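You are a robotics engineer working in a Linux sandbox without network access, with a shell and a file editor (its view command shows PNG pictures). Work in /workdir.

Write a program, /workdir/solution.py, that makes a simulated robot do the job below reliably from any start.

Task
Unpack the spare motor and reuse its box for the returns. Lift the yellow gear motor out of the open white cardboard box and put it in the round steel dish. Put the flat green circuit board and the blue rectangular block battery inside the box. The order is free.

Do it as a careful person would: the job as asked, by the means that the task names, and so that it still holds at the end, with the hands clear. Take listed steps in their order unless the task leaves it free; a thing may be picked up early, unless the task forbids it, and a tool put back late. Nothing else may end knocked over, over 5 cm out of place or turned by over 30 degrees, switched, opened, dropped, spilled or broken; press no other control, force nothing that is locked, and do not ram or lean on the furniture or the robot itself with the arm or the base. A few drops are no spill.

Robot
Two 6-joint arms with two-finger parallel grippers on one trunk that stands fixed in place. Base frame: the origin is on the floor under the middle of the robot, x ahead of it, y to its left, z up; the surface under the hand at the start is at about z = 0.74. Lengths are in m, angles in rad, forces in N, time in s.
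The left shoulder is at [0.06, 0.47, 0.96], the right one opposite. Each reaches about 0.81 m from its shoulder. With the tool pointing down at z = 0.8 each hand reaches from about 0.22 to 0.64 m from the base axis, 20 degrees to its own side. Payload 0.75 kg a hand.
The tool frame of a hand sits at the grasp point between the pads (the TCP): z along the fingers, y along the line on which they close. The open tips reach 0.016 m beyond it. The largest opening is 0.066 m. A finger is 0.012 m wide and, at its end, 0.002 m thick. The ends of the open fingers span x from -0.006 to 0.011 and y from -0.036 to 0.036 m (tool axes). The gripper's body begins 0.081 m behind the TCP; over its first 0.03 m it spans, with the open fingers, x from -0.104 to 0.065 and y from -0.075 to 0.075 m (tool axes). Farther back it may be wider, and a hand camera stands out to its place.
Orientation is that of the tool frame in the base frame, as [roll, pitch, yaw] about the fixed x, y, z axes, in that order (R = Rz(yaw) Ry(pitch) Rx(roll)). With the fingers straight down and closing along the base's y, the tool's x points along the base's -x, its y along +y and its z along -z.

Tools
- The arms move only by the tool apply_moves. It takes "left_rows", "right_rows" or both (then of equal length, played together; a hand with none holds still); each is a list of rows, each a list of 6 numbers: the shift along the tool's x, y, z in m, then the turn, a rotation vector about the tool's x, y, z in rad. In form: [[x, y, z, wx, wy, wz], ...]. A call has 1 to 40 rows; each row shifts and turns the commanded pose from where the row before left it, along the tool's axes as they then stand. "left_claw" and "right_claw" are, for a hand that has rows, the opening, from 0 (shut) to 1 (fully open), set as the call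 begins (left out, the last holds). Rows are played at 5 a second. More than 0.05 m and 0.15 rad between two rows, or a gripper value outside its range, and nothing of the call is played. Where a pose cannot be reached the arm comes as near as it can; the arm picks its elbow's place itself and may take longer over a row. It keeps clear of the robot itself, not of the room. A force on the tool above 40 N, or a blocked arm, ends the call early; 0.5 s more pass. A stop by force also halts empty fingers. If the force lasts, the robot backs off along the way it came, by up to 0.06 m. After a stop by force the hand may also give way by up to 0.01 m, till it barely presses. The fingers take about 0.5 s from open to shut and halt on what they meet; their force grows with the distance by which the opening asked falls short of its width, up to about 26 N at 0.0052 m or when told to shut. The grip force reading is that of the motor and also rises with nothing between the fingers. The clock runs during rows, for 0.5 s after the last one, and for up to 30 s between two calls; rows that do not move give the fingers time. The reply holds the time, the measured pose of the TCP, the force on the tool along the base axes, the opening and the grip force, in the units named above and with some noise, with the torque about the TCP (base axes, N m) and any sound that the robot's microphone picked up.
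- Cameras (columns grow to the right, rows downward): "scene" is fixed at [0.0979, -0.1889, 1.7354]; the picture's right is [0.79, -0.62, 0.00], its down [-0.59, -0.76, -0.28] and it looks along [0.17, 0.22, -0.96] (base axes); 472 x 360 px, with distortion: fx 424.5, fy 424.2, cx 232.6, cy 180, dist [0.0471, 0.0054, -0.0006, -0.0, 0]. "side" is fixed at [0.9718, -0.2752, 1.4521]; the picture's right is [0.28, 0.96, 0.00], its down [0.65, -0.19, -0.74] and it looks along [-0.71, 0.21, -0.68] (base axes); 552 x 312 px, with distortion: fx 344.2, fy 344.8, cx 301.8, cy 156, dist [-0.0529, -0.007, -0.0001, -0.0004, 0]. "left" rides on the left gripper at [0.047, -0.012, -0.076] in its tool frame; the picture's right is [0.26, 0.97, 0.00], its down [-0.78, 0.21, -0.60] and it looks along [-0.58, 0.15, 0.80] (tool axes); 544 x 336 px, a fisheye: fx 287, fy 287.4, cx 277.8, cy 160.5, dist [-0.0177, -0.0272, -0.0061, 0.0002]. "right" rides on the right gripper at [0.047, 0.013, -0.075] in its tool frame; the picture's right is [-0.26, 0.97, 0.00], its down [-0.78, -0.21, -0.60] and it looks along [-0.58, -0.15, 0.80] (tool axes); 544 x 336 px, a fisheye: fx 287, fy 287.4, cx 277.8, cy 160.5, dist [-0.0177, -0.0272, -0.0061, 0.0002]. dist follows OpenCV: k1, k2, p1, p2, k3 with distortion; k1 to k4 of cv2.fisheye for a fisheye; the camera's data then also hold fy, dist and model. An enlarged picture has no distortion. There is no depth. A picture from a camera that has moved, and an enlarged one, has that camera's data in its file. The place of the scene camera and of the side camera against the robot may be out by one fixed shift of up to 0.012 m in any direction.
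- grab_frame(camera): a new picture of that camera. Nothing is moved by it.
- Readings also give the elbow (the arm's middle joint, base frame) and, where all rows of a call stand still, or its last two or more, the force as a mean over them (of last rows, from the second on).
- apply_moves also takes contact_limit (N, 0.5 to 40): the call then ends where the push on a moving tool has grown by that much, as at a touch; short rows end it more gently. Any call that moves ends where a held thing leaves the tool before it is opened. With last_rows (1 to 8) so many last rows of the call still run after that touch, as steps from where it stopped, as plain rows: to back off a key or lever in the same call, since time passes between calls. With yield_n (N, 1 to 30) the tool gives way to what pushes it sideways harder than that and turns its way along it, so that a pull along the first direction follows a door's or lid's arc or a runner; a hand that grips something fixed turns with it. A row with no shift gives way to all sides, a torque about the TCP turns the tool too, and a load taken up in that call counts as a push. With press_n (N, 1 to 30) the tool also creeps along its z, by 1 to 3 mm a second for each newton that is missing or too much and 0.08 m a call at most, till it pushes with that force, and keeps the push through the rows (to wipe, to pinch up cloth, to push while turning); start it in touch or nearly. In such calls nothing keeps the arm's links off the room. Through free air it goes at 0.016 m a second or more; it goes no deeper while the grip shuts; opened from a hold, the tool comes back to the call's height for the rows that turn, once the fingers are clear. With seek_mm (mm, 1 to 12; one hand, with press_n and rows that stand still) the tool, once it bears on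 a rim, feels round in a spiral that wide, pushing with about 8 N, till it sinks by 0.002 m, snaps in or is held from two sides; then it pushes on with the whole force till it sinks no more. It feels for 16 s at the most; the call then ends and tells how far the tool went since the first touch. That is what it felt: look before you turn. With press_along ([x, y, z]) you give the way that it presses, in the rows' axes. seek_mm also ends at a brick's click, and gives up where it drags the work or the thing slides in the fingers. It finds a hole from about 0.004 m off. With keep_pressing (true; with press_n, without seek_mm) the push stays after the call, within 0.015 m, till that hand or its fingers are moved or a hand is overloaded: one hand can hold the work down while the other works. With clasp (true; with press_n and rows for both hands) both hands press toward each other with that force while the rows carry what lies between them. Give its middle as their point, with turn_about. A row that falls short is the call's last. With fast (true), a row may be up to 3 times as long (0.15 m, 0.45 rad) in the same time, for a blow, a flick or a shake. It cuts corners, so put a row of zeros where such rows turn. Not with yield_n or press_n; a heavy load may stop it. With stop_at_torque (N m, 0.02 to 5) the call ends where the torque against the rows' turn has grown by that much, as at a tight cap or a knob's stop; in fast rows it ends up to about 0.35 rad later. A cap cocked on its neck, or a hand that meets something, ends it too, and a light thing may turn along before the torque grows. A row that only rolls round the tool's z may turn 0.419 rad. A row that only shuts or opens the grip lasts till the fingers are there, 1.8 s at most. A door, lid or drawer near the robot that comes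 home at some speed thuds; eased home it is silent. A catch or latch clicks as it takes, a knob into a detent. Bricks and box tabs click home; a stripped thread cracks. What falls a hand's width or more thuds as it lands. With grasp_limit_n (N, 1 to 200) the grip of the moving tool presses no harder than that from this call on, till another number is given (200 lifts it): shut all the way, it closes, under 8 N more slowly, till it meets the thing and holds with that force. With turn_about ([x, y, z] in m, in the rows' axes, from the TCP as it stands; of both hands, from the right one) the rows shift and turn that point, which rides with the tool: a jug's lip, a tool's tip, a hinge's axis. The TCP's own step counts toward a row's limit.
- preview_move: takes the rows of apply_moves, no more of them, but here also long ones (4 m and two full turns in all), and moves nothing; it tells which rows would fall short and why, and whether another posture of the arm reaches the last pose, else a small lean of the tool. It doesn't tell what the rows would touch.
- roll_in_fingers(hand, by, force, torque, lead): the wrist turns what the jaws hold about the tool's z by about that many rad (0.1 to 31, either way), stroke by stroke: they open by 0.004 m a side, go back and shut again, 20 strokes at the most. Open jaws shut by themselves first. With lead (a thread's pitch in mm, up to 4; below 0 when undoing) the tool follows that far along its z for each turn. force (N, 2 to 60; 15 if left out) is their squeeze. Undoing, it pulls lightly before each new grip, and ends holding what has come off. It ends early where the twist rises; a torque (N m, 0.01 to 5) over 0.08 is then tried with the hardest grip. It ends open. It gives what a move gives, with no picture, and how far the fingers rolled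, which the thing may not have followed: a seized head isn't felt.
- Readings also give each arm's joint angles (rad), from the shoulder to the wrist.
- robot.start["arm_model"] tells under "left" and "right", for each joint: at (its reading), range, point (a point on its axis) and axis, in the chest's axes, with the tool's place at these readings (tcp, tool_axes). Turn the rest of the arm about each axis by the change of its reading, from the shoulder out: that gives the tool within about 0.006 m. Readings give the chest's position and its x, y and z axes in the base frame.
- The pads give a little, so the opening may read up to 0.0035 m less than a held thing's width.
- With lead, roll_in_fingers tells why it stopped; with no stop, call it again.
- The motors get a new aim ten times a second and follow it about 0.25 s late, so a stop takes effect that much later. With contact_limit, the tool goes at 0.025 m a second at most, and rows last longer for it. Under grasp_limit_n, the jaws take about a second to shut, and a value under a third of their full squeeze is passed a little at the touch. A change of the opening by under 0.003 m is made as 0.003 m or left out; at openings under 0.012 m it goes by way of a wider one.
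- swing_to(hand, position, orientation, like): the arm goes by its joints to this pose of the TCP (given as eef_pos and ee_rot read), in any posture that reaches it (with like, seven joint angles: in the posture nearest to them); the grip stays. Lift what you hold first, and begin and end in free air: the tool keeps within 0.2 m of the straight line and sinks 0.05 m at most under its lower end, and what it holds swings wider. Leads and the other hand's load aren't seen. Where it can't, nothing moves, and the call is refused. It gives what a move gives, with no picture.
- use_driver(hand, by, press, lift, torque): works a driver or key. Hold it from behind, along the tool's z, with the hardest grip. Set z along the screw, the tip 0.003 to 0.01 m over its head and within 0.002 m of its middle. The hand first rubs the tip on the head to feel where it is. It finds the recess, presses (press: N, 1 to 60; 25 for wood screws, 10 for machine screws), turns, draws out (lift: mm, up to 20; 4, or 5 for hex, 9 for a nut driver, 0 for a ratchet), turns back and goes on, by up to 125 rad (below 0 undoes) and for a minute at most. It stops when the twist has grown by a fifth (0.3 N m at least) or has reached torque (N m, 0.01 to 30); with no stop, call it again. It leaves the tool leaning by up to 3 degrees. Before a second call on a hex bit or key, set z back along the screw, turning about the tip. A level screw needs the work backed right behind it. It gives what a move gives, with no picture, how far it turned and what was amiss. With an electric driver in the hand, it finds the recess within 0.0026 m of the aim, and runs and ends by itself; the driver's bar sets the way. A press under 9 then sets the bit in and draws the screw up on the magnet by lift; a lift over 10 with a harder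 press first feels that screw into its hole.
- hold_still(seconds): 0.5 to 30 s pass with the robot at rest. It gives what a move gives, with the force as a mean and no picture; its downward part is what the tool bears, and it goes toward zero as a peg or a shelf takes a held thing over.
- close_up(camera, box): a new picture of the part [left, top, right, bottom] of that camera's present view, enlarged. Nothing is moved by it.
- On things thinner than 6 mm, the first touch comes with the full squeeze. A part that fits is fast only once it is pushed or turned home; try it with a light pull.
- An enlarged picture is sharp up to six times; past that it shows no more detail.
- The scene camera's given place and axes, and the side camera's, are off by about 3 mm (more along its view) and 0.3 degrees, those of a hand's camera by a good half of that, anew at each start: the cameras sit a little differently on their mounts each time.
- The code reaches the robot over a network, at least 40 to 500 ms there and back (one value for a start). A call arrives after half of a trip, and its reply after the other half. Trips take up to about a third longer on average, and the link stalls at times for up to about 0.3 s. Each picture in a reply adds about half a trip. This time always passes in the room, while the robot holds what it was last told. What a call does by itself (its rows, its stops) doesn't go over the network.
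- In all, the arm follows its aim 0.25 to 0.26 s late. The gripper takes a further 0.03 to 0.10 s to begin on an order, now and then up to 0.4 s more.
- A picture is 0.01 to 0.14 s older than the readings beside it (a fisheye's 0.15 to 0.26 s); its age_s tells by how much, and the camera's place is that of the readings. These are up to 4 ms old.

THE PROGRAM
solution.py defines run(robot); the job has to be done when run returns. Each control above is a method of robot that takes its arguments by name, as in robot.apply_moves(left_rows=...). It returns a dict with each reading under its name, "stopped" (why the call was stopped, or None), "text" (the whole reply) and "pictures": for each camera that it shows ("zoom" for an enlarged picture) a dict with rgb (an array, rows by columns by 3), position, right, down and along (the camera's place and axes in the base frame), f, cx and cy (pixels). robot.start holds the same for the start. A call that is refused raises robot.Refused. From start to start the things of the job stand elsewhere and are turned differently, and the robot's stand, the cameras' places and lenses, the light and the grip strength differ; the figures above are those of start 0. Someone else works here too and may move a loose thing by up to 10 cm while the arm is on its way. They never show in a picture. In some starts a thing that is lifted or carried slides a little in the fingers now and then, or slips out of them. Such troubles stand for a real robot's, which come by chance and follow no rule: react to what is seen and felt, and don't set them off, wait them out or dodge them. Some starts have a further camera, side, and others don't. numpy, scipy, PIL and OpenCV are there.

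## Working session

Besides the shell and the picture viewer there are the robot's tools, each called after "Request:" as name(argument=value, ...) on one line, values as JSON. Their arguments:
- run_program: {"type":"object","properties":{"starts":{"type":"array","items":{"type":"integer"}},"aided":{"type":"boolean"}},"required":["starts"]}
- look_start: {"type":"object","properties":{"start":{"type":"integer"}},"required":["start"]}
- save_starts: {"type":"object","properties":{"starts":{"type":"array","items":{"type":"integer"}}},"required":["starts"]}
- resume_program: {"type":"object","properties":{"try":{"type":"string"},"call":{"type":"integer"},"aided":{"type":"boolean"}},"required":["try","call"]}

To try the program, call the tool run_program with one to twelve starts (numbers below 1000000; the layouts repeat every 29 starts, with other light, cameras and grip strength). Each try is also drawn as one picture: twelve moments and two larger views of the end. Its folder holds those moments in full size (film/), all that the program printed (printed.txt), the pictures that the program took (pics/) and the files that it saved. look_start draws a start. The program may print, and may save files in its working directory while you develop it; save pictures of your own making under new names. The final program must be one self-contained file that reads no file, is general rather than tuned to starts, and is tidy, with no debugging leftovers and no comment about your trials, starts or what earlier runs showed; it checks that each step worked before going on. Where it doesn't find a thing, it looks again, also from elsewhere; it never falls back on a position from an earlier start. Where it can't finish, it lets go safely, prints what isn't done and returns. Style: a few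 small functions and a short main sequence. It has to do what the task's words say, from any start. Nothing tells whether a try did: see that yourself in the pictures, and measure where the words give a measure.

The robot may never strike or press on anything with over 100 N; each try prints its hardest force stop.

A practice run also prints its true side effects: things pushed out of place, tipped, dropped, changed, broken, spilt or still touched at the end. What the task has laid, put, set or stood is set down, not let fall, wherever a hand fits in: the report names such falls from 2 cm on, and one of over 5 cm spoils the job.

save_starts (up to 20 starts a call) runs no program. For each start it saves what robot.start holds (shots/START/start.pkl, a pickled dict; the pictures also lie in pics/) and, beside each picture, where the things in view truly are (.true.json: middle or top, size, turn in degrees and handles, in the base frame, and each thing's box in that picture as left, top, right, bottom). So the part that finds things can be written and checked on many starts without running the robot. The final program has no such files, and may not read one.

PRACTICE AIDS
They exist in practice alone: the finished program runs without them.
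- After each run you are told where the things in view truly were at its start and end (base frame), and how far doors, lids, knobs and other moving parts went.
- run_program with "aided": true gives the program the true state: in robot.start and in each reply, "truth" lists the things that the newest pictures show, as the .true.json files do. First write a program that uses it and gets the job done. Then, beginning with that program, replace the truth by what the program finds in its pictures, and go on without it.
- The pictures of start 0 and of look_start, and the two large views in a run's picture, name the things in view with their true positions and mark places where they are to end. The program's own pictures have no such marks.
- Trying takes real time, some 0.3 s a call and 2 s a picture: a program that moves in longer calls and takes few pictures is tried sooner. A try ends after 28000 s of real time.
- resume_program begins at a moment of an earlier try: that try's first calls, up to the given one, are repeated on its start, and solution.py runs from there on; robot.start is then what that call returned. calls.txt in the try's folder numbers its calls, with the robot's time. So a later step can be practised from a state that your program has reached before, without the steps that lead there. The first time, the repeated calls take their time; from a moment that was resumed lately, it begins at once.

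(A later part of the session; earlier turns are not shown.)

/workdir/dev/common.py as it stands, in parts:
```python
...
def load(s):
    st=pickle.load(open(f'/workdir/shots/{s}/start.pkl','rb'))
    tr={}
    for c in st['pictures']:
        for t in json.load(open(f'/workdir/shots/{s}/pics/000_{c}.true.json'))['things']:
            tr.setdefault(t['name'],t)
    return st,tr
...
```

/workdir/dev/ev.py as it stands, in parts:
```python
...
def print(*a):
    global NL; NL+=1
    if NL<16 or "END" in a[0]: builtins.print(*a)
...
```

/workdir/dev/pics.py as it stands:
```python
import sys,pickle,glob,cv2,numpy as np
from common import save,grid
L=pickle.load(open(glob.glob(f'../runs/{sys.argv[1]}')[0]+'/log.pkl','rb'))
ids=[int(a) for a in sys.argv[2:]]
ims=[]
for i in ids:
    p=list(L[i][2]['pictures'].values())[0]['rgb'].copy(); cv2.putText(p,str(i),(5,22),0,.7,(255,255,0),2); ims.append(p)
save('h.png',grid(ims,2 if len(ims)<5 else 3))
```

Request:
run_program(starts=[117,119,123,124,127,128,130,132,133,139,143,144], aided=true)

```text
start 117: the program ran to its end; ended at 256 s after 171 calls; force stops 0; side effects: none; picture: runs/036_start117/film.png
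truly, at the start (base frame, m): gear motor middle [0.373, 0.009, 0.766], turned 19.0 degrees; parts dish top [0.342, 0.34, 0.754], turned -94.0 degrees; blinker kit board middle [0.618, 0.055, 0.746], turned 28.0 degrees; spares box middle [0.37, 0.01, 0.788], turned 19.0 degrees; block battery middle [0.387, -0.262, 0.764], turned -138.0 degrees; foam pad middle [0.37, 0.01, 0.748], turned 19.0 degrees; red probe middle [0.478, -0.115, 0.745], turned -90.0 degrees; black probe middle [0.52, -0.115, 0.745], turned -90.0 degrees; soldering iron middle [0.506, 0.236, 0.78], turned -90.0 degrees; green rechargeable cell middle [0.496, 0.0, 0.748], turned -90.0 degrees; steel parts dish middle [0.342, 0.34, 0.761], turned -94.0 degrees; orange rechargeable cell middle [0.511, 0.0, 0.748], turned -90.0 degrees; red test lead middle [0.49, -0.294, 0.746]; blue rechargeable cell middle [0.526, 0.0, 0.748], turned -90.0 degrees; iron stand middle [0.505, 0.222, 0.763], turned -90.0 degrees; cell tray middle [0.52, 0.0, 0.744], turned -90.0 degrees
truly, at the end (base frame, m): gear motor middle [0.355, 0.341, 0.766], turned 54.0 degrees; parts dish top [0.342, 0.34, 0.754], turned -94.0 degrees; blinker kit board middle [0.374, 0.011, 0.753], turned -71.0 degrees; spares box middle [0.371, 0.011, 0.788], turned 19.0 degrees; block battery middle [0.343, 0.001, 0.76], turned -71.0 degrees; spares box lid middle [0.33, -0.4, 0.744], turned -90.0 degrees; steel parts dish middle [0.342, 0.34, 0.761], turned -94.0 degrees; supply lead plug middle [0.513, 0.469, 0.768], turned -90.0 degrees; LED lamp board middle [0.505, 0.45, 0.749], turned -90.0 degrees; nail brush middle [0.5, 0.62, 0.757], turned -80.0 degrees; microfibre cloth middle [0.339, 0.758, 0.761], its own corners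 [[0.384, 0.861, 0.743], [0.42, 0.745, 0.743], [0.289, 0.628, 0.743], [0.339, 0.817, 0.804]], 28% lying open; soldering iron middle [0.508, 0.249, 0.78], turned -86.0 degrees; red test lead middle [0.49, -0.294, 0.746]
truly, parts that move: meter dial turns from 0 (shut) to 270 (open) degrees: 0 at the start, 0 to 0 on the way, 0 at the end; motor axle turns from 0 (shut) to 360 (open) degrees: -0 at the start, -0 to -0 on the way, -0 at the end; voltage dial turns from 0 (shut) to 270 (open) degrees: 0 at the start, 0 to 0 on the way, 0 at the end; supply power key slides from 0 (shut) to 2 (open) mm: -0 at the start, -0 to -0 on the way, -0 at the end; fan power key slides from 0 (shut) to 2 (open) mm: -0 at the start, -0 to -0 on the way, -0 at the end; heat dial turns from 0 (shut) to 270 (open) degrees: 0 at the start, 0 to 0 on the way, 0 at the end

start 119: the program ran to its end; ended at 653 s after 388 calls; force stops 0; side effects: none; picture: runs/036_start119/film.png
truly, at the start (base frame, m): gear motor middle [0.323, -0.001, 0.766], turned -1.0 degrees; parts dish top [0.303, 0.241, 0.754], turned -83.0 degrees; blinker kit board middle [0.611, -0.053, 0.746], turned 73.0 degrees; spares box middle [0.32, 0.001, 0.788], turned -1.0 degrees; block battery middle [0.344, -0.254, 0.764], turned -87.0 degrees; steel parts dish middle [0.303, 0.241, 0.761], turned -83.0 degrees; red probe middle [0.478, -0.215, 0.745], turned -90.0 degrees; soldering iron middle [0.506, 0.136, 0.78], turned -90.0 degrees; foam pad middle [0.32, 0.001, 0.748], turned -1.0 degrees; green rechargeable cell middle [0.496, -0.1, 0.748], turned -90.0 degrees; black probe middle [0.52, -0.215, 0.745], turned -90.0 degrees; orange rechargeable cell middle [0.511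, -0.1, 0.748], turned -90.0 degrees; blue rechargeable cell middle [0.526, -0.1, 0.748], turned -90.0 degrees; cell tray middle [0.52, -0.1, 0.744], turned -90.0 degrees; iron stand middle [0.505, 0.122, 0.763], turned -90.0 degrees; purple rechargeable cell middle [0.541, -0.1, 0.748], turned -90.0 degrees
truly, at the end (base frame, m): gear motor middle [0.315, 0.242, 0.766], turned 54.0 degrees; parts dish top [0.303, 0.241, 0.754], turned -83.0 degrees; blinker kit board middle [0.682, -0.025, 0.746], turned 93.0 degrees; spares box middle [0.32, 0.001, 0.788], turned -1.0 degrees; block battery middle [0.32, 0.002, 0.778], turned -90.0 degrees; spares box lid middle [0.33, -0.5, 0.744], turned -90.0 degrees; microfibre cloth middle [0.339, 0.658, 0.761], its own corners [[0.384, 0.761, 0.743], [0.42, 0.645, 0.743], [0.289, 0.528, 0.743], [0.339, 0.717, 0.804]], 28% lying open; motor axle middle [0.338, 0.241, 0.763], turned to -0.0 degrees (shut 0.0, open 360.0); steel parts dish middle [0.303, 0.241, 0.761], turned -83.0 degrees; red test lead middle [0.49, -0.394, 0.746]; nail brush middle [0.5, 0.52, 0.757], turned -80.0 degrees; supply lead plug middle [0.513, 0.369, 0.768], turned -90.0 degrees; red test lead plug middle [0.56, -0.41, 0.779], turned -90.0 degrees; black test lead plug middle [0.56, -0.38, 0.779], turned -90.0 degrees; LED lamp board middle [0.505, 0.35, 0.749], turned -90.0 degrees
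truly, parts that move: voltage dial turns from 0 (shut) to 270 (open) degrees: 0 at the start, 0 to 0 on the way, 0 at the end; motor axle turns from 0 (shut) to 360 (open) degrees: -0 at the start, -0 to -0 on the way, -0 at the end; fan power key slides from 0 (shut) to 2 (open) mm: -0 at the start, -0 to -0 on the way, -0 at the end; meter dial turns from 0 (shut) to 270 (open) degrees: 0 at the start, 0 to 0 on the way, 0 at the end; tester power key slides from 0 (shut) to 2 (open) mm: -0 at the start, -0 to -0 on the way, -0 at the end
Trouble: the circuit board lies otherwise than it did.
Trouble: the fingers missed the circuit board.
Not done: the circuit board isn't in the box.

start 123: the program ran to its end; ended at 253 s after 171 calls; force stops 1, the hardest at 40 N; side effects: none; picture: runs/036_start123/film.png
truly, at the start (base frame, m): gear motor middle [0.309, -0.092, 0.766], turned -154.0 degrees; parts dish top [0.263, 0.114, 0.754], turned 178.0 degrees; blinker kit board middle [0.599, -0.091, 0.746], turned -10.0 degrees; spares box middle [0.312, -0.093, 0.788], turned -154.0 degrees; block battery middle [0.249, -0.245, 0.764], turned 64.0 degrees; red probe middle [0.428, -0.265, 0.745], turned -90.0 degrees; green rechargeable cell middle [0.446, -0.15, 0.748], turned -90.0 degrees; black probe middle [0.47, -0.265, 0.745], turned -90.0 degrees; orange rechargeable cell middle [0.461, -0.15, 0.748], turned -90.0 degrees; motor axle middle [0.289, -0.08, 0.763], turned to -0.0 degrees (shut 0.0, open 360.0); foam pad middle [0.312, -0.093, 0.748], turned -154.0 degrees; blue rechargeable cell middle [0.476, -0.15, 0.748], turned -90.0 degrees; cell tray middle [0.47, -0.15, 0.744], turned -90.0 degrees; purple rechargeable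 cell middle [0.491, -0.15, 0.748], turned -90.0 degrees; steel parts dish middle [0.263, 0.114, 0.761], turned 178.0 degrees; soldering iron middle [0.456, 0.086, 0.78], turned -90.0 degrees
truly, at the end (base frame, m): gear motor middle [0.274, 0.119, 0.766], turned 82.0 degrees; parts dish top [0.263, 0.114, 0.754], turned 178.0 degrees; blinker kit board middle [0.308, -0.095, 0.755], turned 117.0 degrees; spares box middle [0.314, -0.092, 0.788], turned -154.0 degrees; block battery middle [0.339, -0.08, 0.757], turned 118.0 degrees; spares box lid middle [0.28, -0.55, 0.744], turned -90.0 degrees; microfibre cloth middle [0.289, 0.608, 0.761], its own corners [[0.334, 0.711, 0.743], [0.37, 0.595, 0.743], [0.239, 0.478, 0.743], [0.289, 0.667, 0.804]], 28% lying open; nail brush middle [0.45, 0.47, 0.757], turned -80.0 degrees; red test lead middle [0.44, -0.444, 0.746]; red test lead plug middle [0.51, -0.46, 0.779], turned -90.0 degrees; black test lead plug middle [0.51, -0.43, 0.779], turned -90.0 degrees; supply lead plug middle [0.463, 0.319, 0.768], turned -90.0 degrees; LED lamp board middle [0.455, 0.3, 0.749], turned -90.0 degrees; black test lead middle [0.502, -0.378, 0.746]; red probe middle [0.428, -0.265, 0.745], turned -90.0 degrees; cross screwdriver middle [0.525, 0.45, 0.755], turned -86.0 degrees
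truly, parts that move: motor axle turns from 0 (shut) to 360 (open) degrees: -0 at the start, -0 to -0 on the way, -0 at the end; voltage dial turns from 0 (shut) to 270 (open) degrees: 0 at the start, 0 to 0 on the way, 0 at the end; station power key slides from 0 (shut) to 2 (open) mm: -0 at the start, -0 to -0 on the way, -0 at the end; fan power key slides from 0 (shut) to 2 (open) mm: -0 at the start, -0 to -0 on the way, -0 at the end

start 124: the program ran to its end; ended at 291 s after 169 calls; force stops 0; side effects: none; picture: runs/036_start124/film.png
truly, at the start (base frame, m): gear motor middle [0.317, -0.064, 0.766], turned -161.0 degrees; parts dish top [0.287, 0.143, 0.754], turned 69.0 degrees; blinker kit board middle [0.621, -0.062, 0.746], turned 163.0 degrees; spares box middle [0.32, -0.065, 0.788], turned -161.0 degrees; block battery middle [0.411, -0.326, 0.764], turned -106.0 degrees; steel parts dish middle [0.287, 0.143, 0.761], turned 69.0 degrees; soldering iron middle [0.506, 0.136, 0.78], turned -90.0 degrees; foam pad middle [0.32, -0.065, 0.748], turned -161.0 degrees; iron stand middle [0.505, 0.122, 0.763], turned -90.0 degrees; red probe middle [0.478, -0.215, 0.745], turned -90.0 degrees; green rechargeable cell middle [0.496, -0.1, 0.748], turned -90.0 degrees; tin of brass wool middle [0.59, 0.115, 0.755], turned -90.0 degrees; orange rechargeable cell middle [0.511, -0.1, 0.748], turned -90.0 degrees; blue rechargeable cell middle [0.526, -0.1, 0.748], turned -90.0 degrees; black probe middle [0.52, -0.215, 0.745], turned -90.0 degrees; cell tray middle [0.52, -0.1, 0.744], turned -90.0 degrees
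truly, at the end (base frame, m): gear motor middle [0.277, 0.155, 0.766], turned -142.0 degrees; parts dish top [0.287, 0.143, 0.754], turned 69.0 degrees; blinker kit board middle [0.315, -0.062, 0.756], turned -70.0 degrees; spares box middle [0.318, -0.064, 0.788], turned -162.0 degrees; block battery middle [0.326, -0.053, 0.784], turned -73.0 degrees; spares box lid middle [0.33, -0.5, 0.744], turned -90.0 degrees; microfibre cloth middle [0.339, 0.658, 0.761], its own corners [[0.384, 0.761, 0.743], [0.42, 0.645, 0.743], [0.289, 0.528, 0.743], [0.339, 0.717, 0.804]], 28% lying open; nail brush middle [0.5, 0.52, 0.757], turned -80.0 degrees; red test lead middle [0.49, -0.394, 0.746]; supply lead plug middle [0.513, 0.369, 0.768], turned -90.0 degrees; red test lead plug middle [0.56, -0.41, 0.779], turned -90.0 degrees; LED lamp board middle [0.505, 0.35, 0.749], turned -90.0 degrees; black test lead plug middle [0.56, -0.38, 0.779], turned -90.0 degrees; motor axle middle [0.255, 0.163, 0.763], turned to -0.0 degrees (shut 0.0, open 360.0)
truly, parts that move: voltage dial turns from 0 (shut) to 270 (open) degrees: 0 at the start, 0 to 0 on the way, 0 at the end; motor axle turns from 0 (shut) to 360 (open) degrees: -0 at the start, -0 to -0 on the way, -0 at the end; meter dial turns from 0 (shut) to 270 (open) degrees: 0 at the start, 0 to 0 on the way, 0 at the end

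start 127: the program ran to its end; ended at 258 s after 173 calls; force stops 0; side effects: none; picture: runs/036_start127/film.png
truly, at the start (base frame, m): gear motor middle [0.373, -0.022, 0.766], turned 33.0 degrees; parts dish top [0.282, 0.245, 0.754], turned -71.0 degrees; blinker kit board middle [0.57, 0.015, 0.746], turned -90.0 degrees; spares box middle [0.37, -0.022, 0.788], turned 33.0 degrees; block battery middle [0.367, -0.196, 0.764], turned 0.0 degrees; foam pad middle [0.37, -0.022, 0.748], turned 33.0 degrees; steel parts dish middle [0.282, 0.245, 0.761], turned -71.0 degrees; soldering iron middle [0.506, 0.186, 0.78], turned -90.0 degrees; red probe middle [0.478, -0.165, 0.745], turned -90.0 degrees; green rechargeable cell middle [0.496, -0.05, 0.748], turned -90.0 degrees; iron stand middle [0.505, 0.172, 0.763], turned -90.0 degrees; orange rechargeable cell middle [0.511, -0.05, 0.748], turned -90.0 degrees; black probe middle [0.52, -0.165, 0.745], turned -90.0 degrees; blue rechargeable cell middle [0.526, -0.05, 0.748], turned -90.0 degrees; cell tray middle [0.52, -0.05, 0.744], turned -90.0 degrees; purple rechargeable cell middle [0.541, -0.05, 0.748], turned -90.0 degrees
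truly, at the end (base frame, m): gear motor middle [0.288, 0.246, 0.766], turned 49.0 degrees; parts dish top [0.282, 0.245, 0.754], turned -71.0 degrees; blinker kit board middle [0.376, -0.021, 0.755], turned -56.0 degrees; spares box middle [0.368, -0.022, 0.788], turned 34.0 degrees; block battery middle [0.403, -0.005, 0.774], turned 124.0 degrees; spares box lid middle [0.33, -0.45, 0.744], turned -90.0 degrees; steel parts dish middle [0.282, 0.245, 0.761], turned -71.0 degrees; microfibre cloth middle [0.339, 0.708, 0.761], its own corners [[0.384, 0.811, 0.743], [0.42, 0.695, 0.743], [0.289, 0.578, 0.743], [0.339, 0.767, 0.804]], 28% lying open; supply lead plug middle [0.513, 0.419, 0.768], turned -90.0 degrees; nail brush middle [0.5, 0.57, 0.757], turned -80.0 degrees; LED lamp board middle [0.505, 0.4, 0.749], turned -90.0 degrees; red test lead middle [0.49, -0.344, 0.746]; red test lead plug middle [0.56, -0.36, 0.779], turned -90.0 degrees
truly, parts that move: meter dial turns from 0 (shut) to 270 (open) degrees: 0 at the start, 0 to 0 on the way, 0 at the end; motor axle turns from 0 (shut) to 360 (open) degrees: -0 at the start, -0 to -0 on the way, -0 at the end; heat dial turns from 0 (shut) to 270 (open) degrees: 0 at the start, 0 to 0 on the way, 0 at the end; station power key slides from 0 (shut) to 2 (open) mm: -0 at the start, -0 to -0 on the way, -0 at the end; fan power key slides from 0 (shut) to 2 (open) mm: -0 at the start, -0 to -0 on the way, -0 at the end

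start 128: the program ran to its end; ended at 317 s after 209 calls; force stops 0; side effects: none; picture: runs/036_start128/film.png
truly, at the start (base frame, m): gear motor middle [0.416, -0.079, 0.766], turned 107.0 degrees; parts dish top [0.544, 0.142, 0.754], turned 98.0 degrees; blinker kit board middle [0.636, -0.281, 0.746], turned 118.0 degrees; spares box middle [0.414, -0.082, 0.788], turned 107.0 degrees; block battery middle [0.219, -0.228, 0.764], turned 128.0 degrees; foam pad middle [0.414, -0.082, 0.748], turned 107.0 degrees; steel parts dish middle [0.544, 0.142, 0.761], turned 98.0 degrees; red probe middle [0.398, -0.278, 0.745], turned -135.0 degrees; black probe middle [0.428, -0.308, 0.745], turned -135.0 degrees; black test lead plug middle [0.34, -0.453, 0.779], turned -135.0 degrees; red test lead plug middle [0.318, -0.474, 0.779], turned -135.0 degrees; black test lead middle [0.37, -0.41, 0.746]; red test lead middle [0.28, -0.413, 0.746]; green rechargeable cell middle [0.492, -0.209, 0.748], turned -135.0 degrees; orange rechargeable cell middle [0.503, -0.22, 0.748], turned -135.0 degrees; soldering iron middle [0.666, -0.049, 0.78], turned -135.0 degrees
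truly, at the end (base frame, m): gear motor middle [0.539, 0.144, 0.766], turned -124.0 degrees; parts dish top [0.544, 0.142, 0.754], turned 98.0 degrees; blinker kit board middle [0.415, -0.08, 0.753], turned -164.0 degrees; spares box middle [0.413, -0.081, 0.788], turned 107.0 degrees; block battery middle [0.414, -0.084, 0.783], turned 20.0 degrees; red test lead plug middle [0.318, -0.474, 0.779], turned -135.0 degrees; black test lead plug middle [0.34, -0.453, 0.779], turned -135.0 degrees; meter dial middle [0.364, -0.498, 0.778], turned to 0.0 degrees (shut 0.0, open 270.0); red test lead middle [0.28, -0.413, 0.746]; multimeter middle [0.371, -0.506, 0.758], turned -135.0 degrees; new carbon filter middle [0.271, -0.599, 0.745], turned -135.0 degrees; black test lead middle [0.37, -0.41, 0.746]; push switch middle [0.141, -0.647, 0.774], turned -46.0 degrees; push switch middle [0.15, -0.661, 0.775], turned -123.0 degrees; push switch middle [0.127, -0.661, 0.779], turned 135.0 degrees; push switch middle [0.138, -0.66, 0.774], turned -54.0 degrees
truly, parts that move: meter dial turns from 0 (shut) to 270 (open) degrees: 0 at the start, 0 to 0 on the way, 0 at the end; front case latch turns from 0 (shut) to 178 (open) degrees: 178 at the start, 178 to 178 on the way, 178 at the end; motor axle turns from 0 (shut) to 360 (open) degrees: -0 at the start, -0 to -0 on the way, -0 at the end; kitchen scale tare button slides from 0 (shut) to 2 (open) mm: -0 at the start, -0 to -0 on the way, -0 at the end; test key slides from 0 (shut) to 2 (open) mm: -0 at the start, -0 to -0 on the way, -0 at the end; fan power key slides from 0 (shut) to 2 (open) mm: -0 at the start, -0 to -0 on the way, -0 at the end; tester power key slides from 0 (shut) to 2 (open) mm: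 -0 at the start, -0 to -0 on the way, -0 at the end

start 130: the program ran to its end; ended at 290 s after 191 calls; force stops 0; side effects: none; picture: runs/036_start130/film.png
truly, at the start (base frame, m): gear motor middle [0.415, 0.061, 0.766], turned 90.0 degrees; parts dish top [0.312, 0.313, 0.754], turned 38.0 degrees; blinker kit board middle [0.614, 0.044, 0.746], turned -91.0 degrees; spares box middle [0.413, 0.058, 0.788], turned 90.0 degrees; block battery middle [0.301, -0.257, 0.764], turned -53.0 degrees; foam pad middle [0.413, 0.058, 0.748], turned 90.0 degrees; red probe middle [0.478, -0.115, 0.745], turned -90.0 degrees; green rechargeable cell middle [0.496, 0.0, 0.748], turned -90.0 degrees; steel parts dish middle [0.312, 0.313, 0.761], turned 38.0 degrees; orange rechargeable cell middle [0.511, 0.0, 0.748], turned -90.0 degrees; black probe middle [0.52, -0.115, 0.745], turned -90.0 degrees; blue rechargeable cell middle [0.526, 0.0, 0.748], turned -90.0 degrees; cell tray middle [0.52, 0.0, 0.744], turned -90.0 degrees; soldering iron middle [0.506, 0.236, 0.78], turned -90.0 degrees; purple rechargeable cell middle [0.541, 0.0, 0.748], turned -90.0 degrees; red test lead middle [0.49, -0.294, 0.746]
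truly, at the end (base frame, m): gear motor middle [0.326, 0.312, 0.766], turned 52.0 degrees; parts dish top [0.312, 0.313, 0.754], turned 38.0 degrees; blinker kit board middle [0.412, 0.053, 0.753], turned -2.0 degrees; spares box middle [0.41, 0.055, 0.788], turned 89.0 degrees; block battery middle [0.412, 0.086, 0.76], turned -2.0 degrees; spares box lid middle [0.33, -0.4, 0.744], turned -90.0 degrees; steel parts dish middle [0.312, 0.313, 0.761], turned 38.0 degrees; supply lead plug middle [0.513, 0.469, 0.768], turned -90.0 degrees; LED lamp board middle [0.505, 0.45, 0.749], turned -90.0 degrees; nail brush middle [0.5, 0.62, 0.757], turned -80.0 degrees; microfibre cloth middle [0.339, 0.758, 0.761], its own corners [[0.384, 0.861, 0.743], [0.42, 0.745, 0.743], [0.289, 0.628, 0.743], [0.339, 0.817, 0.804]], 28% lying open; red test lead middle [0.49, -0.294, 0.746]
truly, parts that move: motor axle turns from 0 (shut) to 360 (open) degrees: -0 at the start, -0 to -0 on the way, -0 at the end; meter dial turns from 0 (shut) to 270 (open) degrees: 0 at the start, 0 to 0 on the way, 0 at the end; voltage dial turns from 0 (shut) to 270 (open) degrees: 0 at the start, 0 to 0 on the way, 0 at the end; fan power key slides from 0 (shut) to 2 (open) mm: -0 at the start, -0 to -0 on the way, -0 at the end; heat dial turns from 0 (shut) to 270 (open) degrees: 0 at the start, 0 to 0 on the way, 0 at the end; station power key slides from 0 (shut) to 2 (open) mm: -0 at the start, -0 to -0 on the way, -0 at the end

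start 132: the program ran to its end; ended at 312 s after 212 calls; force stops 0; side effects: none; picture: runs/036_start132/film.png
truly, at the start (base frame, m): gear motor middle [0.381, -0.04, 0.766], turned -66.0 degrees; parts dish top [0.358, 0.242, 0.754], turned 5.0 degrees; blinker kit board middle [0.613, 0.059, 0.746], turned 90.0 degrees; spares box middle [0.382, -0.037, 0.788], turned -66.0 degrees; block battery middle [0.243, -0.25, 0.764], turned 125.0 degrees; foam pad middle [0.382, -0.037, 0.748], turned -66.0 degrees; steel parts dish middle [0.358, 0.242, 0.761], turned 5.0 degrees; red probe middle [0.478, -0.115, 0.745], turned -90.0 degrees; green rechargeable cell middle [0.496, 0.0, 0.748], turned -90.0 degrees; soldering iron middle [0.506, 0.236, 0.78], turned -90.0 degrees; orange rechargeable cell middle [0.511, 0.0, 0.748], turned -90.0 degrees; black probe middle [0.52, -0.115, 0.745], turned -90.0 degrees; blue rechargeable cell middle [0.526, 0.0, 0.748], turned -90.0 degrees; cell tray middle [0.52, 0.0, 0.744], turned -90.0 degrees; purple rechargeable cell middle [0.541, 0.0, 0.748], turned -90.0 degrees; iron stand middle [0.505, 0.222, 0.763], turned -90.0 degrees
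truly, at the end (base frame, m): gear motor middle [0.361, 0.237, 0.766], turned 31.0 degrees; parts dish top [0.358, 0.242, 0.754], turned 5.0 degrees; blinker kit board middle [0.379, -0.031, 0.755], turned 24.0 degrees; spares box middle [0.38, -0.035, 0.788], turned -67.0 degrees; block battery middle [0.381, -0.03, 0.785], turned 24.0 degrees; spares box lid middle [0.33, -0.4, 0.744], turned -90.0 degrees; supply lead plug middle [0.513, 0.469, 0.768], turned -90.0 degrees; steel parts dish middle [0.358, 0.242, 0.761], turned 5.0 degrees; LED lamp board middle [0.505, 0.45, 0.749], turned -90.0 degrees; nail brush middle [0.5, 0.62, 0.757], turned -80.0 degrees; microfibre cloth middle [0.339, 0.758, 0.761], its own corners [[0.384, 0.861, 0.743], [0.42, 0.745, 0.743], [0.289, 0.628, 0.743], [0.339, 0.817, 0.804]], 28% lying open; red test lead middle [0.49, -0.294, 0.746]
truly, parts that move: switch plunger slides from 0 (shut) to 2 (open) mm: -0 at the start, -0 to -0 on the way, -0 at the end; voltage dial turns from 0 (shut) to 270 (open) degrees: 0 at the start, 0 to 0 on the way, 0 at the end; meter dial turns from 0 (shut) to 270 (open) degrees: 0 at the start, 0 to 0 on the way, 0 at the end; motor axle turns from 0 (shut) to 360 (open) degrees: -0 at the start, -0 to -0 on the way, -0 at the end; heat dial turns from 0 (shut) to 270 (open) degrees: 0 at the start, 0 to 0 on the way, 0 at the end; station power key slides from 0 (shut) to 2 (open) mm: -0 at the start, -0 to -0 on the way, -0 at the end; fan power key slides from 0 (shut) to 2 (open) mm: -0 at the start, -0 to -0 on the way, -0 at the end

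start 133: the program ran to its end; ended at 292 s after 193 calls; force stops 0; side effects: none; picture: runs/036_start133/film.png
truly, at the start (base frame, m): gear motor middle [0.385, -0.141, 0.766], turned 74.0 degrees; parts dish top [0.305, 0.137, 0.754], turned 15.0 degrees; blinker kit board middle [0.604, -0.058, 0.746], turned 102.0 degrees; spares box middle [0.382, -0.143, 0.788], turned 74.0 degrees; block battery middle [0.282, -0.295, 0.764], turned 74.0 degrees; steel parts dish middle [0.305, 0.137, 0.761], turned 15.0 degrees; foam pad middle [0.382, -0.143, 0.748], turned 74.0 degrees; soldering iron middle [0.506, 0.136, 0.78], turned -90.0 degrees; iron stand middle [0.505, 0.122, 0.763], turned -90.0 degrees; red probe middle [0.478, -0.215, 0.745], turned -90.0 degrees; green rechargeable cell middle [0.496, -0.1, 0.748], turned -90.0 degrees; orange rechargeable cell middle [0.511, -0.1, 0.748], turned -90.0 degrees; black probe middle [0.52, -0.215, 0.745], turned -90.0 degrees; blue rechargeable cell middle [0.526, -0.1, 0.748], turned -90.0 degrees; cell tray middle [0.52, -0.1, 0.744], turned -90.0 degrees; purple rechargeable cell middle [0.541, -0.1, 0.748], turned -90.0 degrees
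truly, at the end (base frame, m): gear motor middle [0.31, 0.134, 0.766], turned 67.0 degrees; parts dish top [0.305, 0.137, 0.754], turned 15.0 degrees; blinker kit board middle [0.384, -0.141, 0.753], turned -10.0 degrees; spares box middle [0.381, -0.143, 0.788], turned 74.0 degrees; block battery middle [0.373, -0.173, 0.76], turned -13.0 degrees; spares box lid middle [0.33, -0.5, 0.744], turned -90.0 degrees; microfibre cloth middle [0.339, 0.658, 0.761], its own corners [[0.384, 0.761, 0.743], [0.42, 0.645, 0.743], [0.289, 0.528, 0.743], [0.339, 0.717, 0.804]], 28% lying open; nail brush middle [0.5, 0.52, 0.757], turned -80.0 degrees; supply lead plug middle [0.513, 0.369, 0.768], turned -90.0 degrees; red test lead middle [0.49, -0.394, 0.746]; LED lamp board middle [0.505, 0.35, 0.749], turned -90.0 degrees; red test lead plug middle [0.56, -0.41, 0.779], turned -90.0 degrees; black test lead plug middle [0.56, -0.38, 0.779], turned -90.0 degrees
truly, parts that move: voltage dial turns from 0 (shut) to 270 (open) degrees: 0 at the start, 0 to 0 on the way, 0 at the end; heat dial turns from 0 (shut) to 270 (open) degrees: 0 at the start, 0 to 0 on the way, 0 at the end; motor axle turns from 0 (shut) to 360 (open) degrees: -0 at the start, -0 to -0 on the way, -0 at the end; fan power key slides from 0 (shut) to 2 (open) mm: -0 at the start, -0 to -0 on the way, -0 at the end

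start 139: the program ran to its end; ended at 260 s after 177 calls; force stops 0; side effects: none; picture: runs/036_start139/film.png
truly, at the start (base frame, m): gear motor middle [0.315, -0.066, 0.766], turned 62.0 degrees; parts dish top [0.587, 0.147, 0.754], turned -4.0 degrees; blinker kit board middle [0.631, -0.277, 0.746], turned 57.0 degrees; spares box middle [0.312, -0.067, 0.788], turned 62.0 degrees; block battery middle [0.371, -0.206, 0.764], turned -71.0 degrees; motor axle middle [0.338, -0.064, 0.763], turned to -0.0 degrees (shut 0.0, open 360.0); foam pad middle [0.312, -0.067, 0.748], turned 62.0 degrees; red probe middle [0.398, -0.278, 0.745], turned -135.0 degrees; black test lead plug middle [0.34, -0.453, 0.779], turned -135.0 degrees; black probe middle [0.428, -0.308, 0.745], turned -135.0 degrees; red test lead plug middle [0.318, -0.474, 0.779], turned -135.0 degrees; black test lead middle [0.37, -0.41, 0.746]; red test lead middle [0.28, -0.413, 0.746]; meter dial middle [0.364, -0.499, 0.778], turned to 0.0 degrees (shut 0.0, open 270.0); clear glass fuse middle [0.465, -0.387, 0.743], turned -126.0 degrees; green rechargeable cell middle [0.492, -0.209, 0.748], turned -135.0 degrees
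truly, at the end (base frame, m): gear motor middle [0.592, 0.148, 0.766], turned 66.0 degrees; parts dish top [0.587, 0.147, 0.754], turned -4.0 degrees; blinker kit board middle [0.31, -0.073, 0.755], turned -28.0 degrees; spares box middle [0.312, -0.066, 0.788], turned 63.0 degrees; block battery middle [0.314, -0.073, 0.785], turned 155.0 degrees; red test lead plug middle [0.318, -0.474, 0.779], turned -135.0 degrees; black test lead plug middle [0.34, -0.453, 0.779], turned -135.0 degrees; meter dial middle [0.364, -0.499, 0.778], turned to 0.0 degrees (shut 0.0, open 270.0); red test lead middle [0.28, -0.413, 0.746]; multimeter middle [0.371, -0.506, 0.758], turned -135.0 degrees; new carbon filter middle [0.271, -0.599, 0.745], turned -135.0 degrees; black test lead middle [0.37, -0.41, 0.746]; push switch middle [0.14, -0.647, 0.774], turned -46.0 degrees; push switch middle [0.159, -0.665, 0.775], turned -133.0 degrees; push switch middle [0.15, -0.661, 0.775], turned -123.0 degrees; push switch middle [0.127, -0.661, 0.779], turned 135.0 degrees
truly, parts that move: motor axle turns from 0 (shut) to 360 (open) degrees: -0 at the start, -0 to -0 on the way, -0 at the end; meter dial turns from 0 (shut) to 270 (open) degrees: 0 at the start, 0 to 0 on the way, 0 at the end; front case latch turns from 0 (shut) to 178 (open) degrees: 178 at the start, 178 to 178 on the way, 178 at the end; switch plunger slides from 0 (shut) to 2 (open) mm: -0 at the start, -0 to -0 on the way, -0 at the end; kitchen scale tare button slides from 0 (shut) to 2 (open) mm: -0 at the start, -0 to -0 on the way, -0 at the end; tester power key slides from 0 (shut) to 2 (open) mm: -0 at the start, -0 to -0 on the way, -0 at the end; fan power key slides from 0 (shut) to 2 (open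) mm: -0 at the start, -0 to -0 on the way, -0 at the end

start 143: the program ran to its end; ended at 255 s after 173 calls; force stops 0; side effects: none; picture: runs/036_start143/film.png
truly, at the start (base frame, m): gear motor middle [0.309, -0.073, 0.766], turned -135.0 degrees; parts dish top [0.29, 0.128, 0.754], turned -32.0 degrees; blinker kit board middle [0.578, 0.007, 0.746], turned -10.0 degrees; spares box middle [0.312, -0.073, 0.788], turned -135.0 degrees; block battery middle [0.312, -0.354, 0.764], turned -72.0 degrees; steel parts dish middle [0.29, 0.128, 0.761], turned -32.0 degrees; soldering iron middle [0.456, 0.186, 0.78], turned -90.0 degrees; motor axle middle [0.286, -0.068, 0.763], turned to -0.0 degrees (shut 0.0, open 360.0); iron stand middle [0.455, 0.172, 0.763], turned -90.0 degrees; black test lead plug middle [0.51, -0.33, 0.779], turned -90.0 degrees; foam pad middle [0.312, -0.073, 0.748], turned -135.0 degrees; green rechargeable cell middle [0.446, -0.05, 0.748], turned -90.0 degrees; red test lead middle [0.44, -0.344, 0.746]; red test lead plug middle [0.51, -0.36, 0.779], turned -90.0 degrees; red probe middle [0.428, -0.165, 0.745], turned -90.0 degrees; orange rechargeable cell middle [0.461, -0.05, 0.748], turned -90.0 degrees
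truly, at the end (base frame, m): gear motor middle [0.282, 0.131, 0.766], turned -112.0 degrees; parts dish top [0.29, 0.128, 0.754], turned -32.0 degrees; blinker kit board middle [0.317, -0.069, 0.753], turned -52.0 degrees; spares box middle [0.313, -0.072, 0.788], turned -136.0 degrees; block battery middle [0.292, -0.094, 0.76], turned 130.0 degrees; spares box lid middle [0.28, -0.45, 0.744], turned -90.0 degrees; supply lead plug middle [0.463, 0.419, 0.768], turned -90.0 degrees; nail brush middle [0.45, 0.57, 0.757], turned -80.0 degrees; LED lamp board middle [0.455, 0.4, 0.749], turned -90.0 degrees; microfibre cloth middle [0.289, 0.708, 0.761], its own corners [[0.334, 0.811, 0.743], [0.37, 0.695, 0.743], [0.239, 0.578, 0.743], [0.289, 0.767, 0.804]], 28% lying open; red test lead middle [0.44, -0.344, 0.746]; red test lead plug middle [0.51, -0.36, 0.779], turned -90.0 degrees; black test lead plug middle [0.51, -0.33, 0.779], turned -90.0 degrees; supply lead middle [0.532, 0.39, 0.76]; cross screwdriver middle [0.525, 0.55, 0.755], turned -86.0 degrees; push switch bin middle [0.52, -0.627, 0.765], turned -90.0 degrees
truly, parts that move: motor axle turns from 0 (shut) to 360 (open) degrees: -0 at the start, -0 to -0 on the way, -0 at the end; meter dial turns from 0 (shut) to 270 (open) degrees: 0 at the start, 0 to 0 on the way, 0 at the end; voltage dial turns from 0 (shut) to 270 (open) degrees: 0 at the start, 0 to 0 on the way, 0 at the end; heat dial turns from 0 (shut) to 270 (open) degrees: 0 at the start, 0 to 0 on the way, 0 at the end; station power key slides from 0 (shut) to 2 (open) mm: -0 at the start, -0 to -0 on the way, -0 at the end; fan power key slides from 0 (shut) to 2 (open) mm: -0 at the start, -0 to -0 on the way, -0 at the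 end

start 144: the program ran to its end; ended at 346 s after 188 calls; force stops 0; side effects: none; picture: runs/036_start144/film.png
truly, at the start (base frame, m): gear motor middle [0.269, 0.119, 0.766], turned 37.0 degrees; parts dish top [0.349, 0.377, 0.754], turned -24.0 degrees; blinker kit board middle [0.636, 0.145, 0.746], turned -113.0 degrees; spares box middle [0.266, 0.119, 0.788], turned 37.0 degrees; block battery middle [0.404, -0.072, 0.764], turned -73.0 degrees; motor axle middle [0.291, 0.11, 0.763], turned to -0.0 degrees (shut 0.0, open 360.0); foam pad middle [0.266, 0.119, 0.748], turned 37.0 degrees; soldering iron middle [0.506, 0.336, 0.78], turned -90.0 degrees; steel parts dish middle [0.349, 0.377, 0.761], turned -24.0 degrees; red probe middle [0.478, -0.015, 0.745], turned -90.0 degrees; green rechargeable cell middle [0.496, 0.1, 0.748], turned -90.0 degrees; iron stand middle [0.505, 0.322, 0.763], turned -90.0 degrees; orange rechargeable cell middle [0.511, 0.1, 0.748], turned -90.0 degrees; black probe middle [0.52, -0.015, 0.745], turned -90.0 degrees; blue rechargeable cell middle [0.526, 0.1, 0.748], turned -90.0 degrees; cell tray middle [0.52, 0.1, 0.744], turned -90.0 degrees
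truly, at the end (base frame, m): gear motor middle [0.358, 0.381, 0.766], turned 66.0 degrees; parts dish top [0.349, 0.377, 0.754], turned -24.0 degrees; blinker kit board middle [0.265, 0.119, 0.753], turned -53.0 degrees; spares box middle [0.265, 0.122, 0.788], turned 36.0 degrees; block battery middle [0.288, 0.142, 0.761], turned -55.0 degrees; steel parts dish middle [0.349, 0.377, 0.761], turned -24.0 degrees; spares box lid middle [0.33, -0.3, 0.744], turned -90.0 degrees; soldering iron middle [0.506, 0.336, 0.78], turned -90.0 degrees; supply lead plug middle [0.513, 0.569, 0.768], turned -90.0 degrees; LED lamp board middle [0.505, 0.55, 0.749], turned -90.0 degrees; iron stand middle [0.505, 0.322, 0.763], turned -90.0 degrees
truly, parts that move: motor axle turns from 0 (shut) to 360 (open) degrees: -0 at the start, -0 to -0 on the way, -0 at the end; meter dial turns from 0 (shut) to 270 (open) degrees: 0 at the start, 0 to 0 on the way, 0 at the end; switch plunger slides from 0 (shut) to 2 (open) mm: -0 at the start, -0 to -0 on the way, -0 at the end; voltage dial turns from 0 (shut) to 270 (open) degrees: 0 at the start, 0 to 0 on the way, 0 at the end; heat dial turns from 0 (shut) to 270 (open) degrees: 0 at the start, 0 to 0 on the way, 0 at the end; fan power key slides from 0 (shut) to 2 (open) mm: -0 at the start, -0 to -0 on the way, -0 at the end
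```

```bash
cd /workdir/dev; grep -n "ways\|TROUBLE\|  call \|err circ\|pull\|deliver\|gripped\|inside" ../runs/036_start119/dbg.txt | cut -c1-150 | head -60; python ev.py 036_start119; python ev.py 036_start117; grep -n "  call " ../runs/036_start123/dbg.txt | cut -c1-150
```

```text
8:      err circuit board [2.9 0.5] 0 true [0.611, -0.053, 0.746] 73.0 0
26:ways motor [((0.0), 'left', None), ((0.8), 'left', None), ((6.0), 'right', None), ((6.8), 'right', None)]
53:  gripped motor 0.0214
58:  deliver motor 0.0 ideal 0.0 left lean 0 [-0.0007 -0.0012  0.0338]
78:  call 63 stopped in row 3 (left hand): the force on the tool changed by as much as was asked; the commanded pose now lies on the row's line, as fa
84:   inside motor 1.45
85:ways circuit board [((8.9), 'right', -32), ((12.9), 'right', None), ((26.5), 'left', 65), ((34.9), 'right', None)]
90:      err circuit board [2.8 0.1] 0 true [0.611, -0.053, 0.746] 73.0 0
94:      err circuit board [2.8 0.9] -2 true [0.663, -0.036, 0.746] 71.0 0
95:TROUBLE 75 the circuit board lies otherwise than it did
96:ways circuit board [((16.4), 'right', -27), ((32.4), 'right', None)]
103:      err circuit board [2.7 0.8] -1 true [0.663, -0.036, 0.746] 71.0 0
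108:      err circuit board [3.1 0.8] -2 true [0.663, -0.036, 0.746] 71.0 0
109:  pull [-0.04 -0.04  0.  ] 0 0.746
122:      err circuit board [ 1.1 -0.5] -2 true [0.663, -0.036, 0.746] 71.0 0
123:ways circuit board [((19.0), 'right', -26), ((30.5), 'right', None)]
128:      err circuit board [2.5 1. ] -1 true [0.663, -0.036, 0.746] 71.0 0
132:      err circuit board [3.  0.8] -2 true [0.663, -0.036, 0.746] 71.0 0
133:  pull [-0.04 -0.04  0.  ] 0 0.744
146:      err circuit board [3.3 0.2] 0 true [0.663, -0.034, 0.746] 71.0 0
147:ways circuit board [((22.4), 'right', -30), ((34.5), 'right', None)]
152:      err circuit board [3.6 0.5] 0 true [0.663, -0.034, 0.746] 71.0 0
156:      err circuit board [4.3 0.6] -1 true [0.663, -0.034, 0.746] 71.0 0
157:  pull [-0.04 -0.04  0.  ] 0 0.747
170:      err circuit board [3.2 0. ] -1 true [0.663, -0.034, 0.746] 71.0 0
171:ways circuit board [((25.3), 'right', -29), ((33.0), 'right', None)]
176:      err circuit board [3.4 0.6] -1 true [0.663, -0.034, 0.746] 71.0 0
180:      err circuit board [4.2 0.6] -1 true [0.663, -0.034, 0.746] 71.0 0
181:  pull [-0.04 -0.04  0.  ] 0 0.747
194:      err circuit board [3.2 0.4] 0 true [0.663, -0.034, 0.746] 71.0 0
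195:ways circuit board [((28.3), 'right', -30), ((34.6), 'right', None)]
200:      err circuit board [3.5 0.6] 0 true [0.663, -0.034, 0.746] 71.0 0
204:      err circuit board [4.2 0.5] -2 true [0.663, -0.034, 0.746] 71.0 0
205:  pull [-0.04 -0.04  0.  ] 0 0.747
218:      err circuit board [ 2.2 -1.4] -2 true [0.663, -0.034, 0.746] 71.0 0
219:ways circuit board [((30.3), 'right', None), ((30.9), 'right', -27)]
223:      err circuit board [ 3.3 -0.6] 0 true [0.663, -0.034, 0.746] 71.0 0
228:      err circuit board [ 3.7 -0.3] -1 true [0.663, -0.034, 0.746] 71.0 0
234:  call 189 stopped in row 3 (right hand): the force on the tool changed by as much as was asked; the commanded pose now lies on the row's line, as
235:  gripped circuit board 0.0
236:TROUBLE 191 the fingers missed the circuit board
247:      err circuit board [4.2 0.5] 0 true [0.682, -0.025, 0.746] 93.0 0
248:ways circuit board [((24.7), 'right', -58)]
252:      err circuit board [ 3.7 -0.2] 0 true [0.682, -0.025, 0.746] 93.0 0
256:      err circuit board [ 4.  -0.3] 2 true [0.682, -0.025, 0.746] 93.0 0
257:  pull [-0.04 -0.04  0.  ] 0 0.769
270:      err circuit board [ 4.  -0.1] -2 true [0.682, -0.025, 0.746] 93.0 0
271:ways circuit board [((27.1), 'right', -56)]
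276:      err circuit board [4.2 0.3] -2 true [0.682, -0.025, 0.746] 93.0 0
280:      err circuit board [4.4 0. ] 0 true [0.682, -0.025, 0.746] 93.0 0
281:  pull [-0.04 -0.04  0.  ] 0 0.768
285:  call 236 stopped in row 2 (right hand): the force on the tool changed by as much as was asked; the commanded pose now lies on the row's line, as
294:      err circuit board [ 3.7 -0. ] -1 true [0.682, -0.025, 0.746] 93.0 0
295:ways circuit board [((30.2), 'right', -57)]
300:      err circuit board [ 3.9 -0.2] -2 true [0.682, -0.025, 0.746] 93.0 0
304:      err circuit board [ 3.6 -0.2] -2 true [0.682, -0.025, 0.746] 93.0 0
305:  pull [-0.04 -0.04  0.  ] 0 0.768
318:      err circuit board [ 3.2 -0.4] 0 true [0.682, -0.025, 0.746] 93.0 0
319:ways circuit board [((33.2), 'right', -59)]
324:      err circuit board [4.  0.3] -1 true [0.682, -0.025, 0.746] 93.0 0
036_start119 389
  hold motor@41 w21.4 f33 rel[-5.  1. 10.]: 50:[-5.  0. 11.] t8 61:[-6.  2. 13.] t9 63:[-6.  2. 11.] t0 end 64 33s 
  moved board calls 72 74 by 55mm -2deg to [0.663, -0.036, 0.746] 0 hand 212>68mm
  moved board calls 189 190 by 21mm 22deg to [0.682, -0.025, 0.746] 0 hand 51>51mm
  hold batt@359 w16.3 f34 rel[-1. -0.  3.]: 366:[-3. -2.  7.] t3 369:[-3. -1.  9.] t5 end 381 31s 
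  END {'motor': ([0.315, 0.242, 0.766], 0), 'board': ([0.682, -0.025, 0.746], 0), 'box': ([0.32, 0.001, 0.788], 0), 'batt': ([0.32, 0.002, 0.778], 0), 'dish': ([0.303, 0.241, 0.761], 0)}
036_start117 172
  hold motor@37 w21.2 f25 rel[-7.  2.  6.]: end 58 26s 
  moved board calls 74 75 by 4mm 1deg to [0.624, 0.052, 0.746] 0 hand 23>22mm
  moved board calls 75 76 by 26mm -39deg to [0.602, 0.065, 0.746] 0 hand 23>39mm
  moved board calls 77 78 by 7mm 0deg to [0.596, 0.068, 0.746] 0 hand 25>28mm
  hold board@97 w49.0 f25 rel[ 1. -2. 14.]: 100:[ 1. -2. 17.] t4 101:[ 3. -1. 18.] t6 110:[ 3.  1. 20.] t28 119:[ 2. -1. 18.] t18 end 120 29s 
  hold batt@143 w16.6 f26 rel[-0.  3.  5.]: 149:[-5. -2.  5.] t7 end 164 26s 
  moved batt calls 166 167 by 36mm 0deg to [0.343, 0.001, 0.76] 123 hand 29>66mm
  END {'motor': ([0.355, 0.341, 0.766], 0), 'board': ([0.374, 0.011, 0.753], 4), 'box': ([0.371, 0.011, 0.788], 0), 'batt': ([0.343, 0.001, 0.76], 123), 'dish': ([0.342, 0.34, 0.761], 0)}
123:  call 97 stopped in row 3 (right hand): the force on the tool changed by as much as was asked; the commanded pose now lies on the row's line, as 
199:  call 163 stopped in row 2 (right hand): the force on the tool passed its limit at 40 N (the readings are from after the stop); the commanded pos
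200:  call 164 None ['stops so far: 1, the hardest at 40 N']
201:  call 165 None ['stops so far: 1, the hardest at 40 N']
202:  call 166 None ['stops so far: 1, the hardest at 40 N']
204:  call 167 None ['stops so far: 1, the hardest at 40 N']
206:  call 168 None ['stops so far: 1, the hardest at 40 N']
208:  call 169 None ['stops so far: 1, the hardest at 40 N']
212:  call 171 None ['stops so far: 1, the hardest at 40 N']
```

```bash
cd /workdir/dev; cat > t20.py <<'E'
"""where the board lay after somebody had moved it"""
import sys,pickle,glob,numpy as np
n=0
for f in sorted(glob.glob('../runs/0[123]*/log.pkl')):
    try: L=pickle.load(open(f,'rb'))
    except Exception as e: continue
    last=None; seen=False
    for i,e in enumerate(L):
        if len(e)!=3 or not isinstance(e[2],dict): continue
        t=next((t for t in e[2].get('truth',[]) or [] if t['name']=='blinker kit board'),None)
        if not t: continue
        c=np.array(t['centre']); near=min(np.linalg.norm(c-e[2][s+'_eef_pos']) for s in('left','right')) if 'left_eef_pos' in e[2] else 1
        if near<.045: seen=True; break
        if last is not None and np.linalg.norm(c-last)>.02:
            D=lambda c:min(np.hypot(c[0]-.06,c[1]-s) for s in(.47,-.47))
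            print(f[8:-8],last[:2],c[:2],'D %.3f > %.3f'%(D(last),D(c)),'yaw',t['yaw'])
        last=c
    n+=seen
print(n)
E
python t20.py; python pics.py 034_start106 46 49 2>&1 | tail -1; grep -n "look" ../runs/034_start106/dbg.txt | sed -n 9,14p
```

```text
011_start2 [0.506 0.026] [0.45  0.077] D 0.629 > 0.554 yaw -170.0
013_start12 [ 0.636 -0.281] [ 0.6   -0.196] D 0.606 > 0.606 yaw 118.0
016_start26 [ 0.52  -0.035] [ 0.606 -0.038] D 0.633 > 0.696 yaw -91.0
020_start7 [ 0.599 -0.091] [ 0.523 -0.059] D 0.659 > 0.619 yaw -13.0
020_start8 [ 0.621 -0.062] [ 0.556 -0.025] D 0.694 > 0.666 yaw 160.0
022_start12 [ 0.636 -0.281] [ 0.621 -0.217] D 0.606 > 0.615 yaw 130.0
022_start21 [ 0.446 -0.01 ] [0.365 0.035] D 0.600 > 0.531 yaw -1.0
022_start4 [ 0.52  -0.035] [ 0.6   -0.017] D 0.633 > 0.705 yaw -93.0
023_start73 [0.579 0.008] [0.537 0.044] D 0.695 > 0.640 yaw 152.0
023_start81 [ 0.631 -0.277] [ 0.575 -0.268] D 0.603 > 0.553 yaw 53.0
024_start82 [ 0.605 -0.173] [ 0.66  -0.166] D 0.621 > 0.673 yaw 177.0
030_start103 [0.613 0.059] [0.537 0.086] D 0.689 > 0.612 yaw 93.0
030_start106 [ 0.552 -0.015] [ 0.618 -0.006] D 0.670 > 0.726 yaw 99.0
030_start107 [ 0.574 -0.058] [ 0.546 -0.046] D 0.659 > 0.645 yaw 35.0
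030_start112 [0.639 0.149] [0.59  0.187] D 0.662 > 0.601 yaw -15.0
036_start119 [ 0.611 -0.053] [ 0.663 -0.036] D 0.691 > 0.743 yaw 71.0
92
IndexError: list index out of range
44:   look 41 right True [-2.3 -0.1 -0.2 -0.2  0.3  0.3]
49:   look 43 right True [ 0.3 -0.   0.2  0.2  0.1 -0.1]
54:   look 46 right True [ 0.6  0.2 -0.7 -0.   0.   0. ]
68:   look 61 right True [-0.9  0.   0.2 -0.   0.   0.1]
78:   look 65 right True [-0.1  0.  -0.3 -0.  -0.   0. ]
83:   look 68 right True [ 1.2 -0.4  0.2 -0.  -0.1 -0.2]
```

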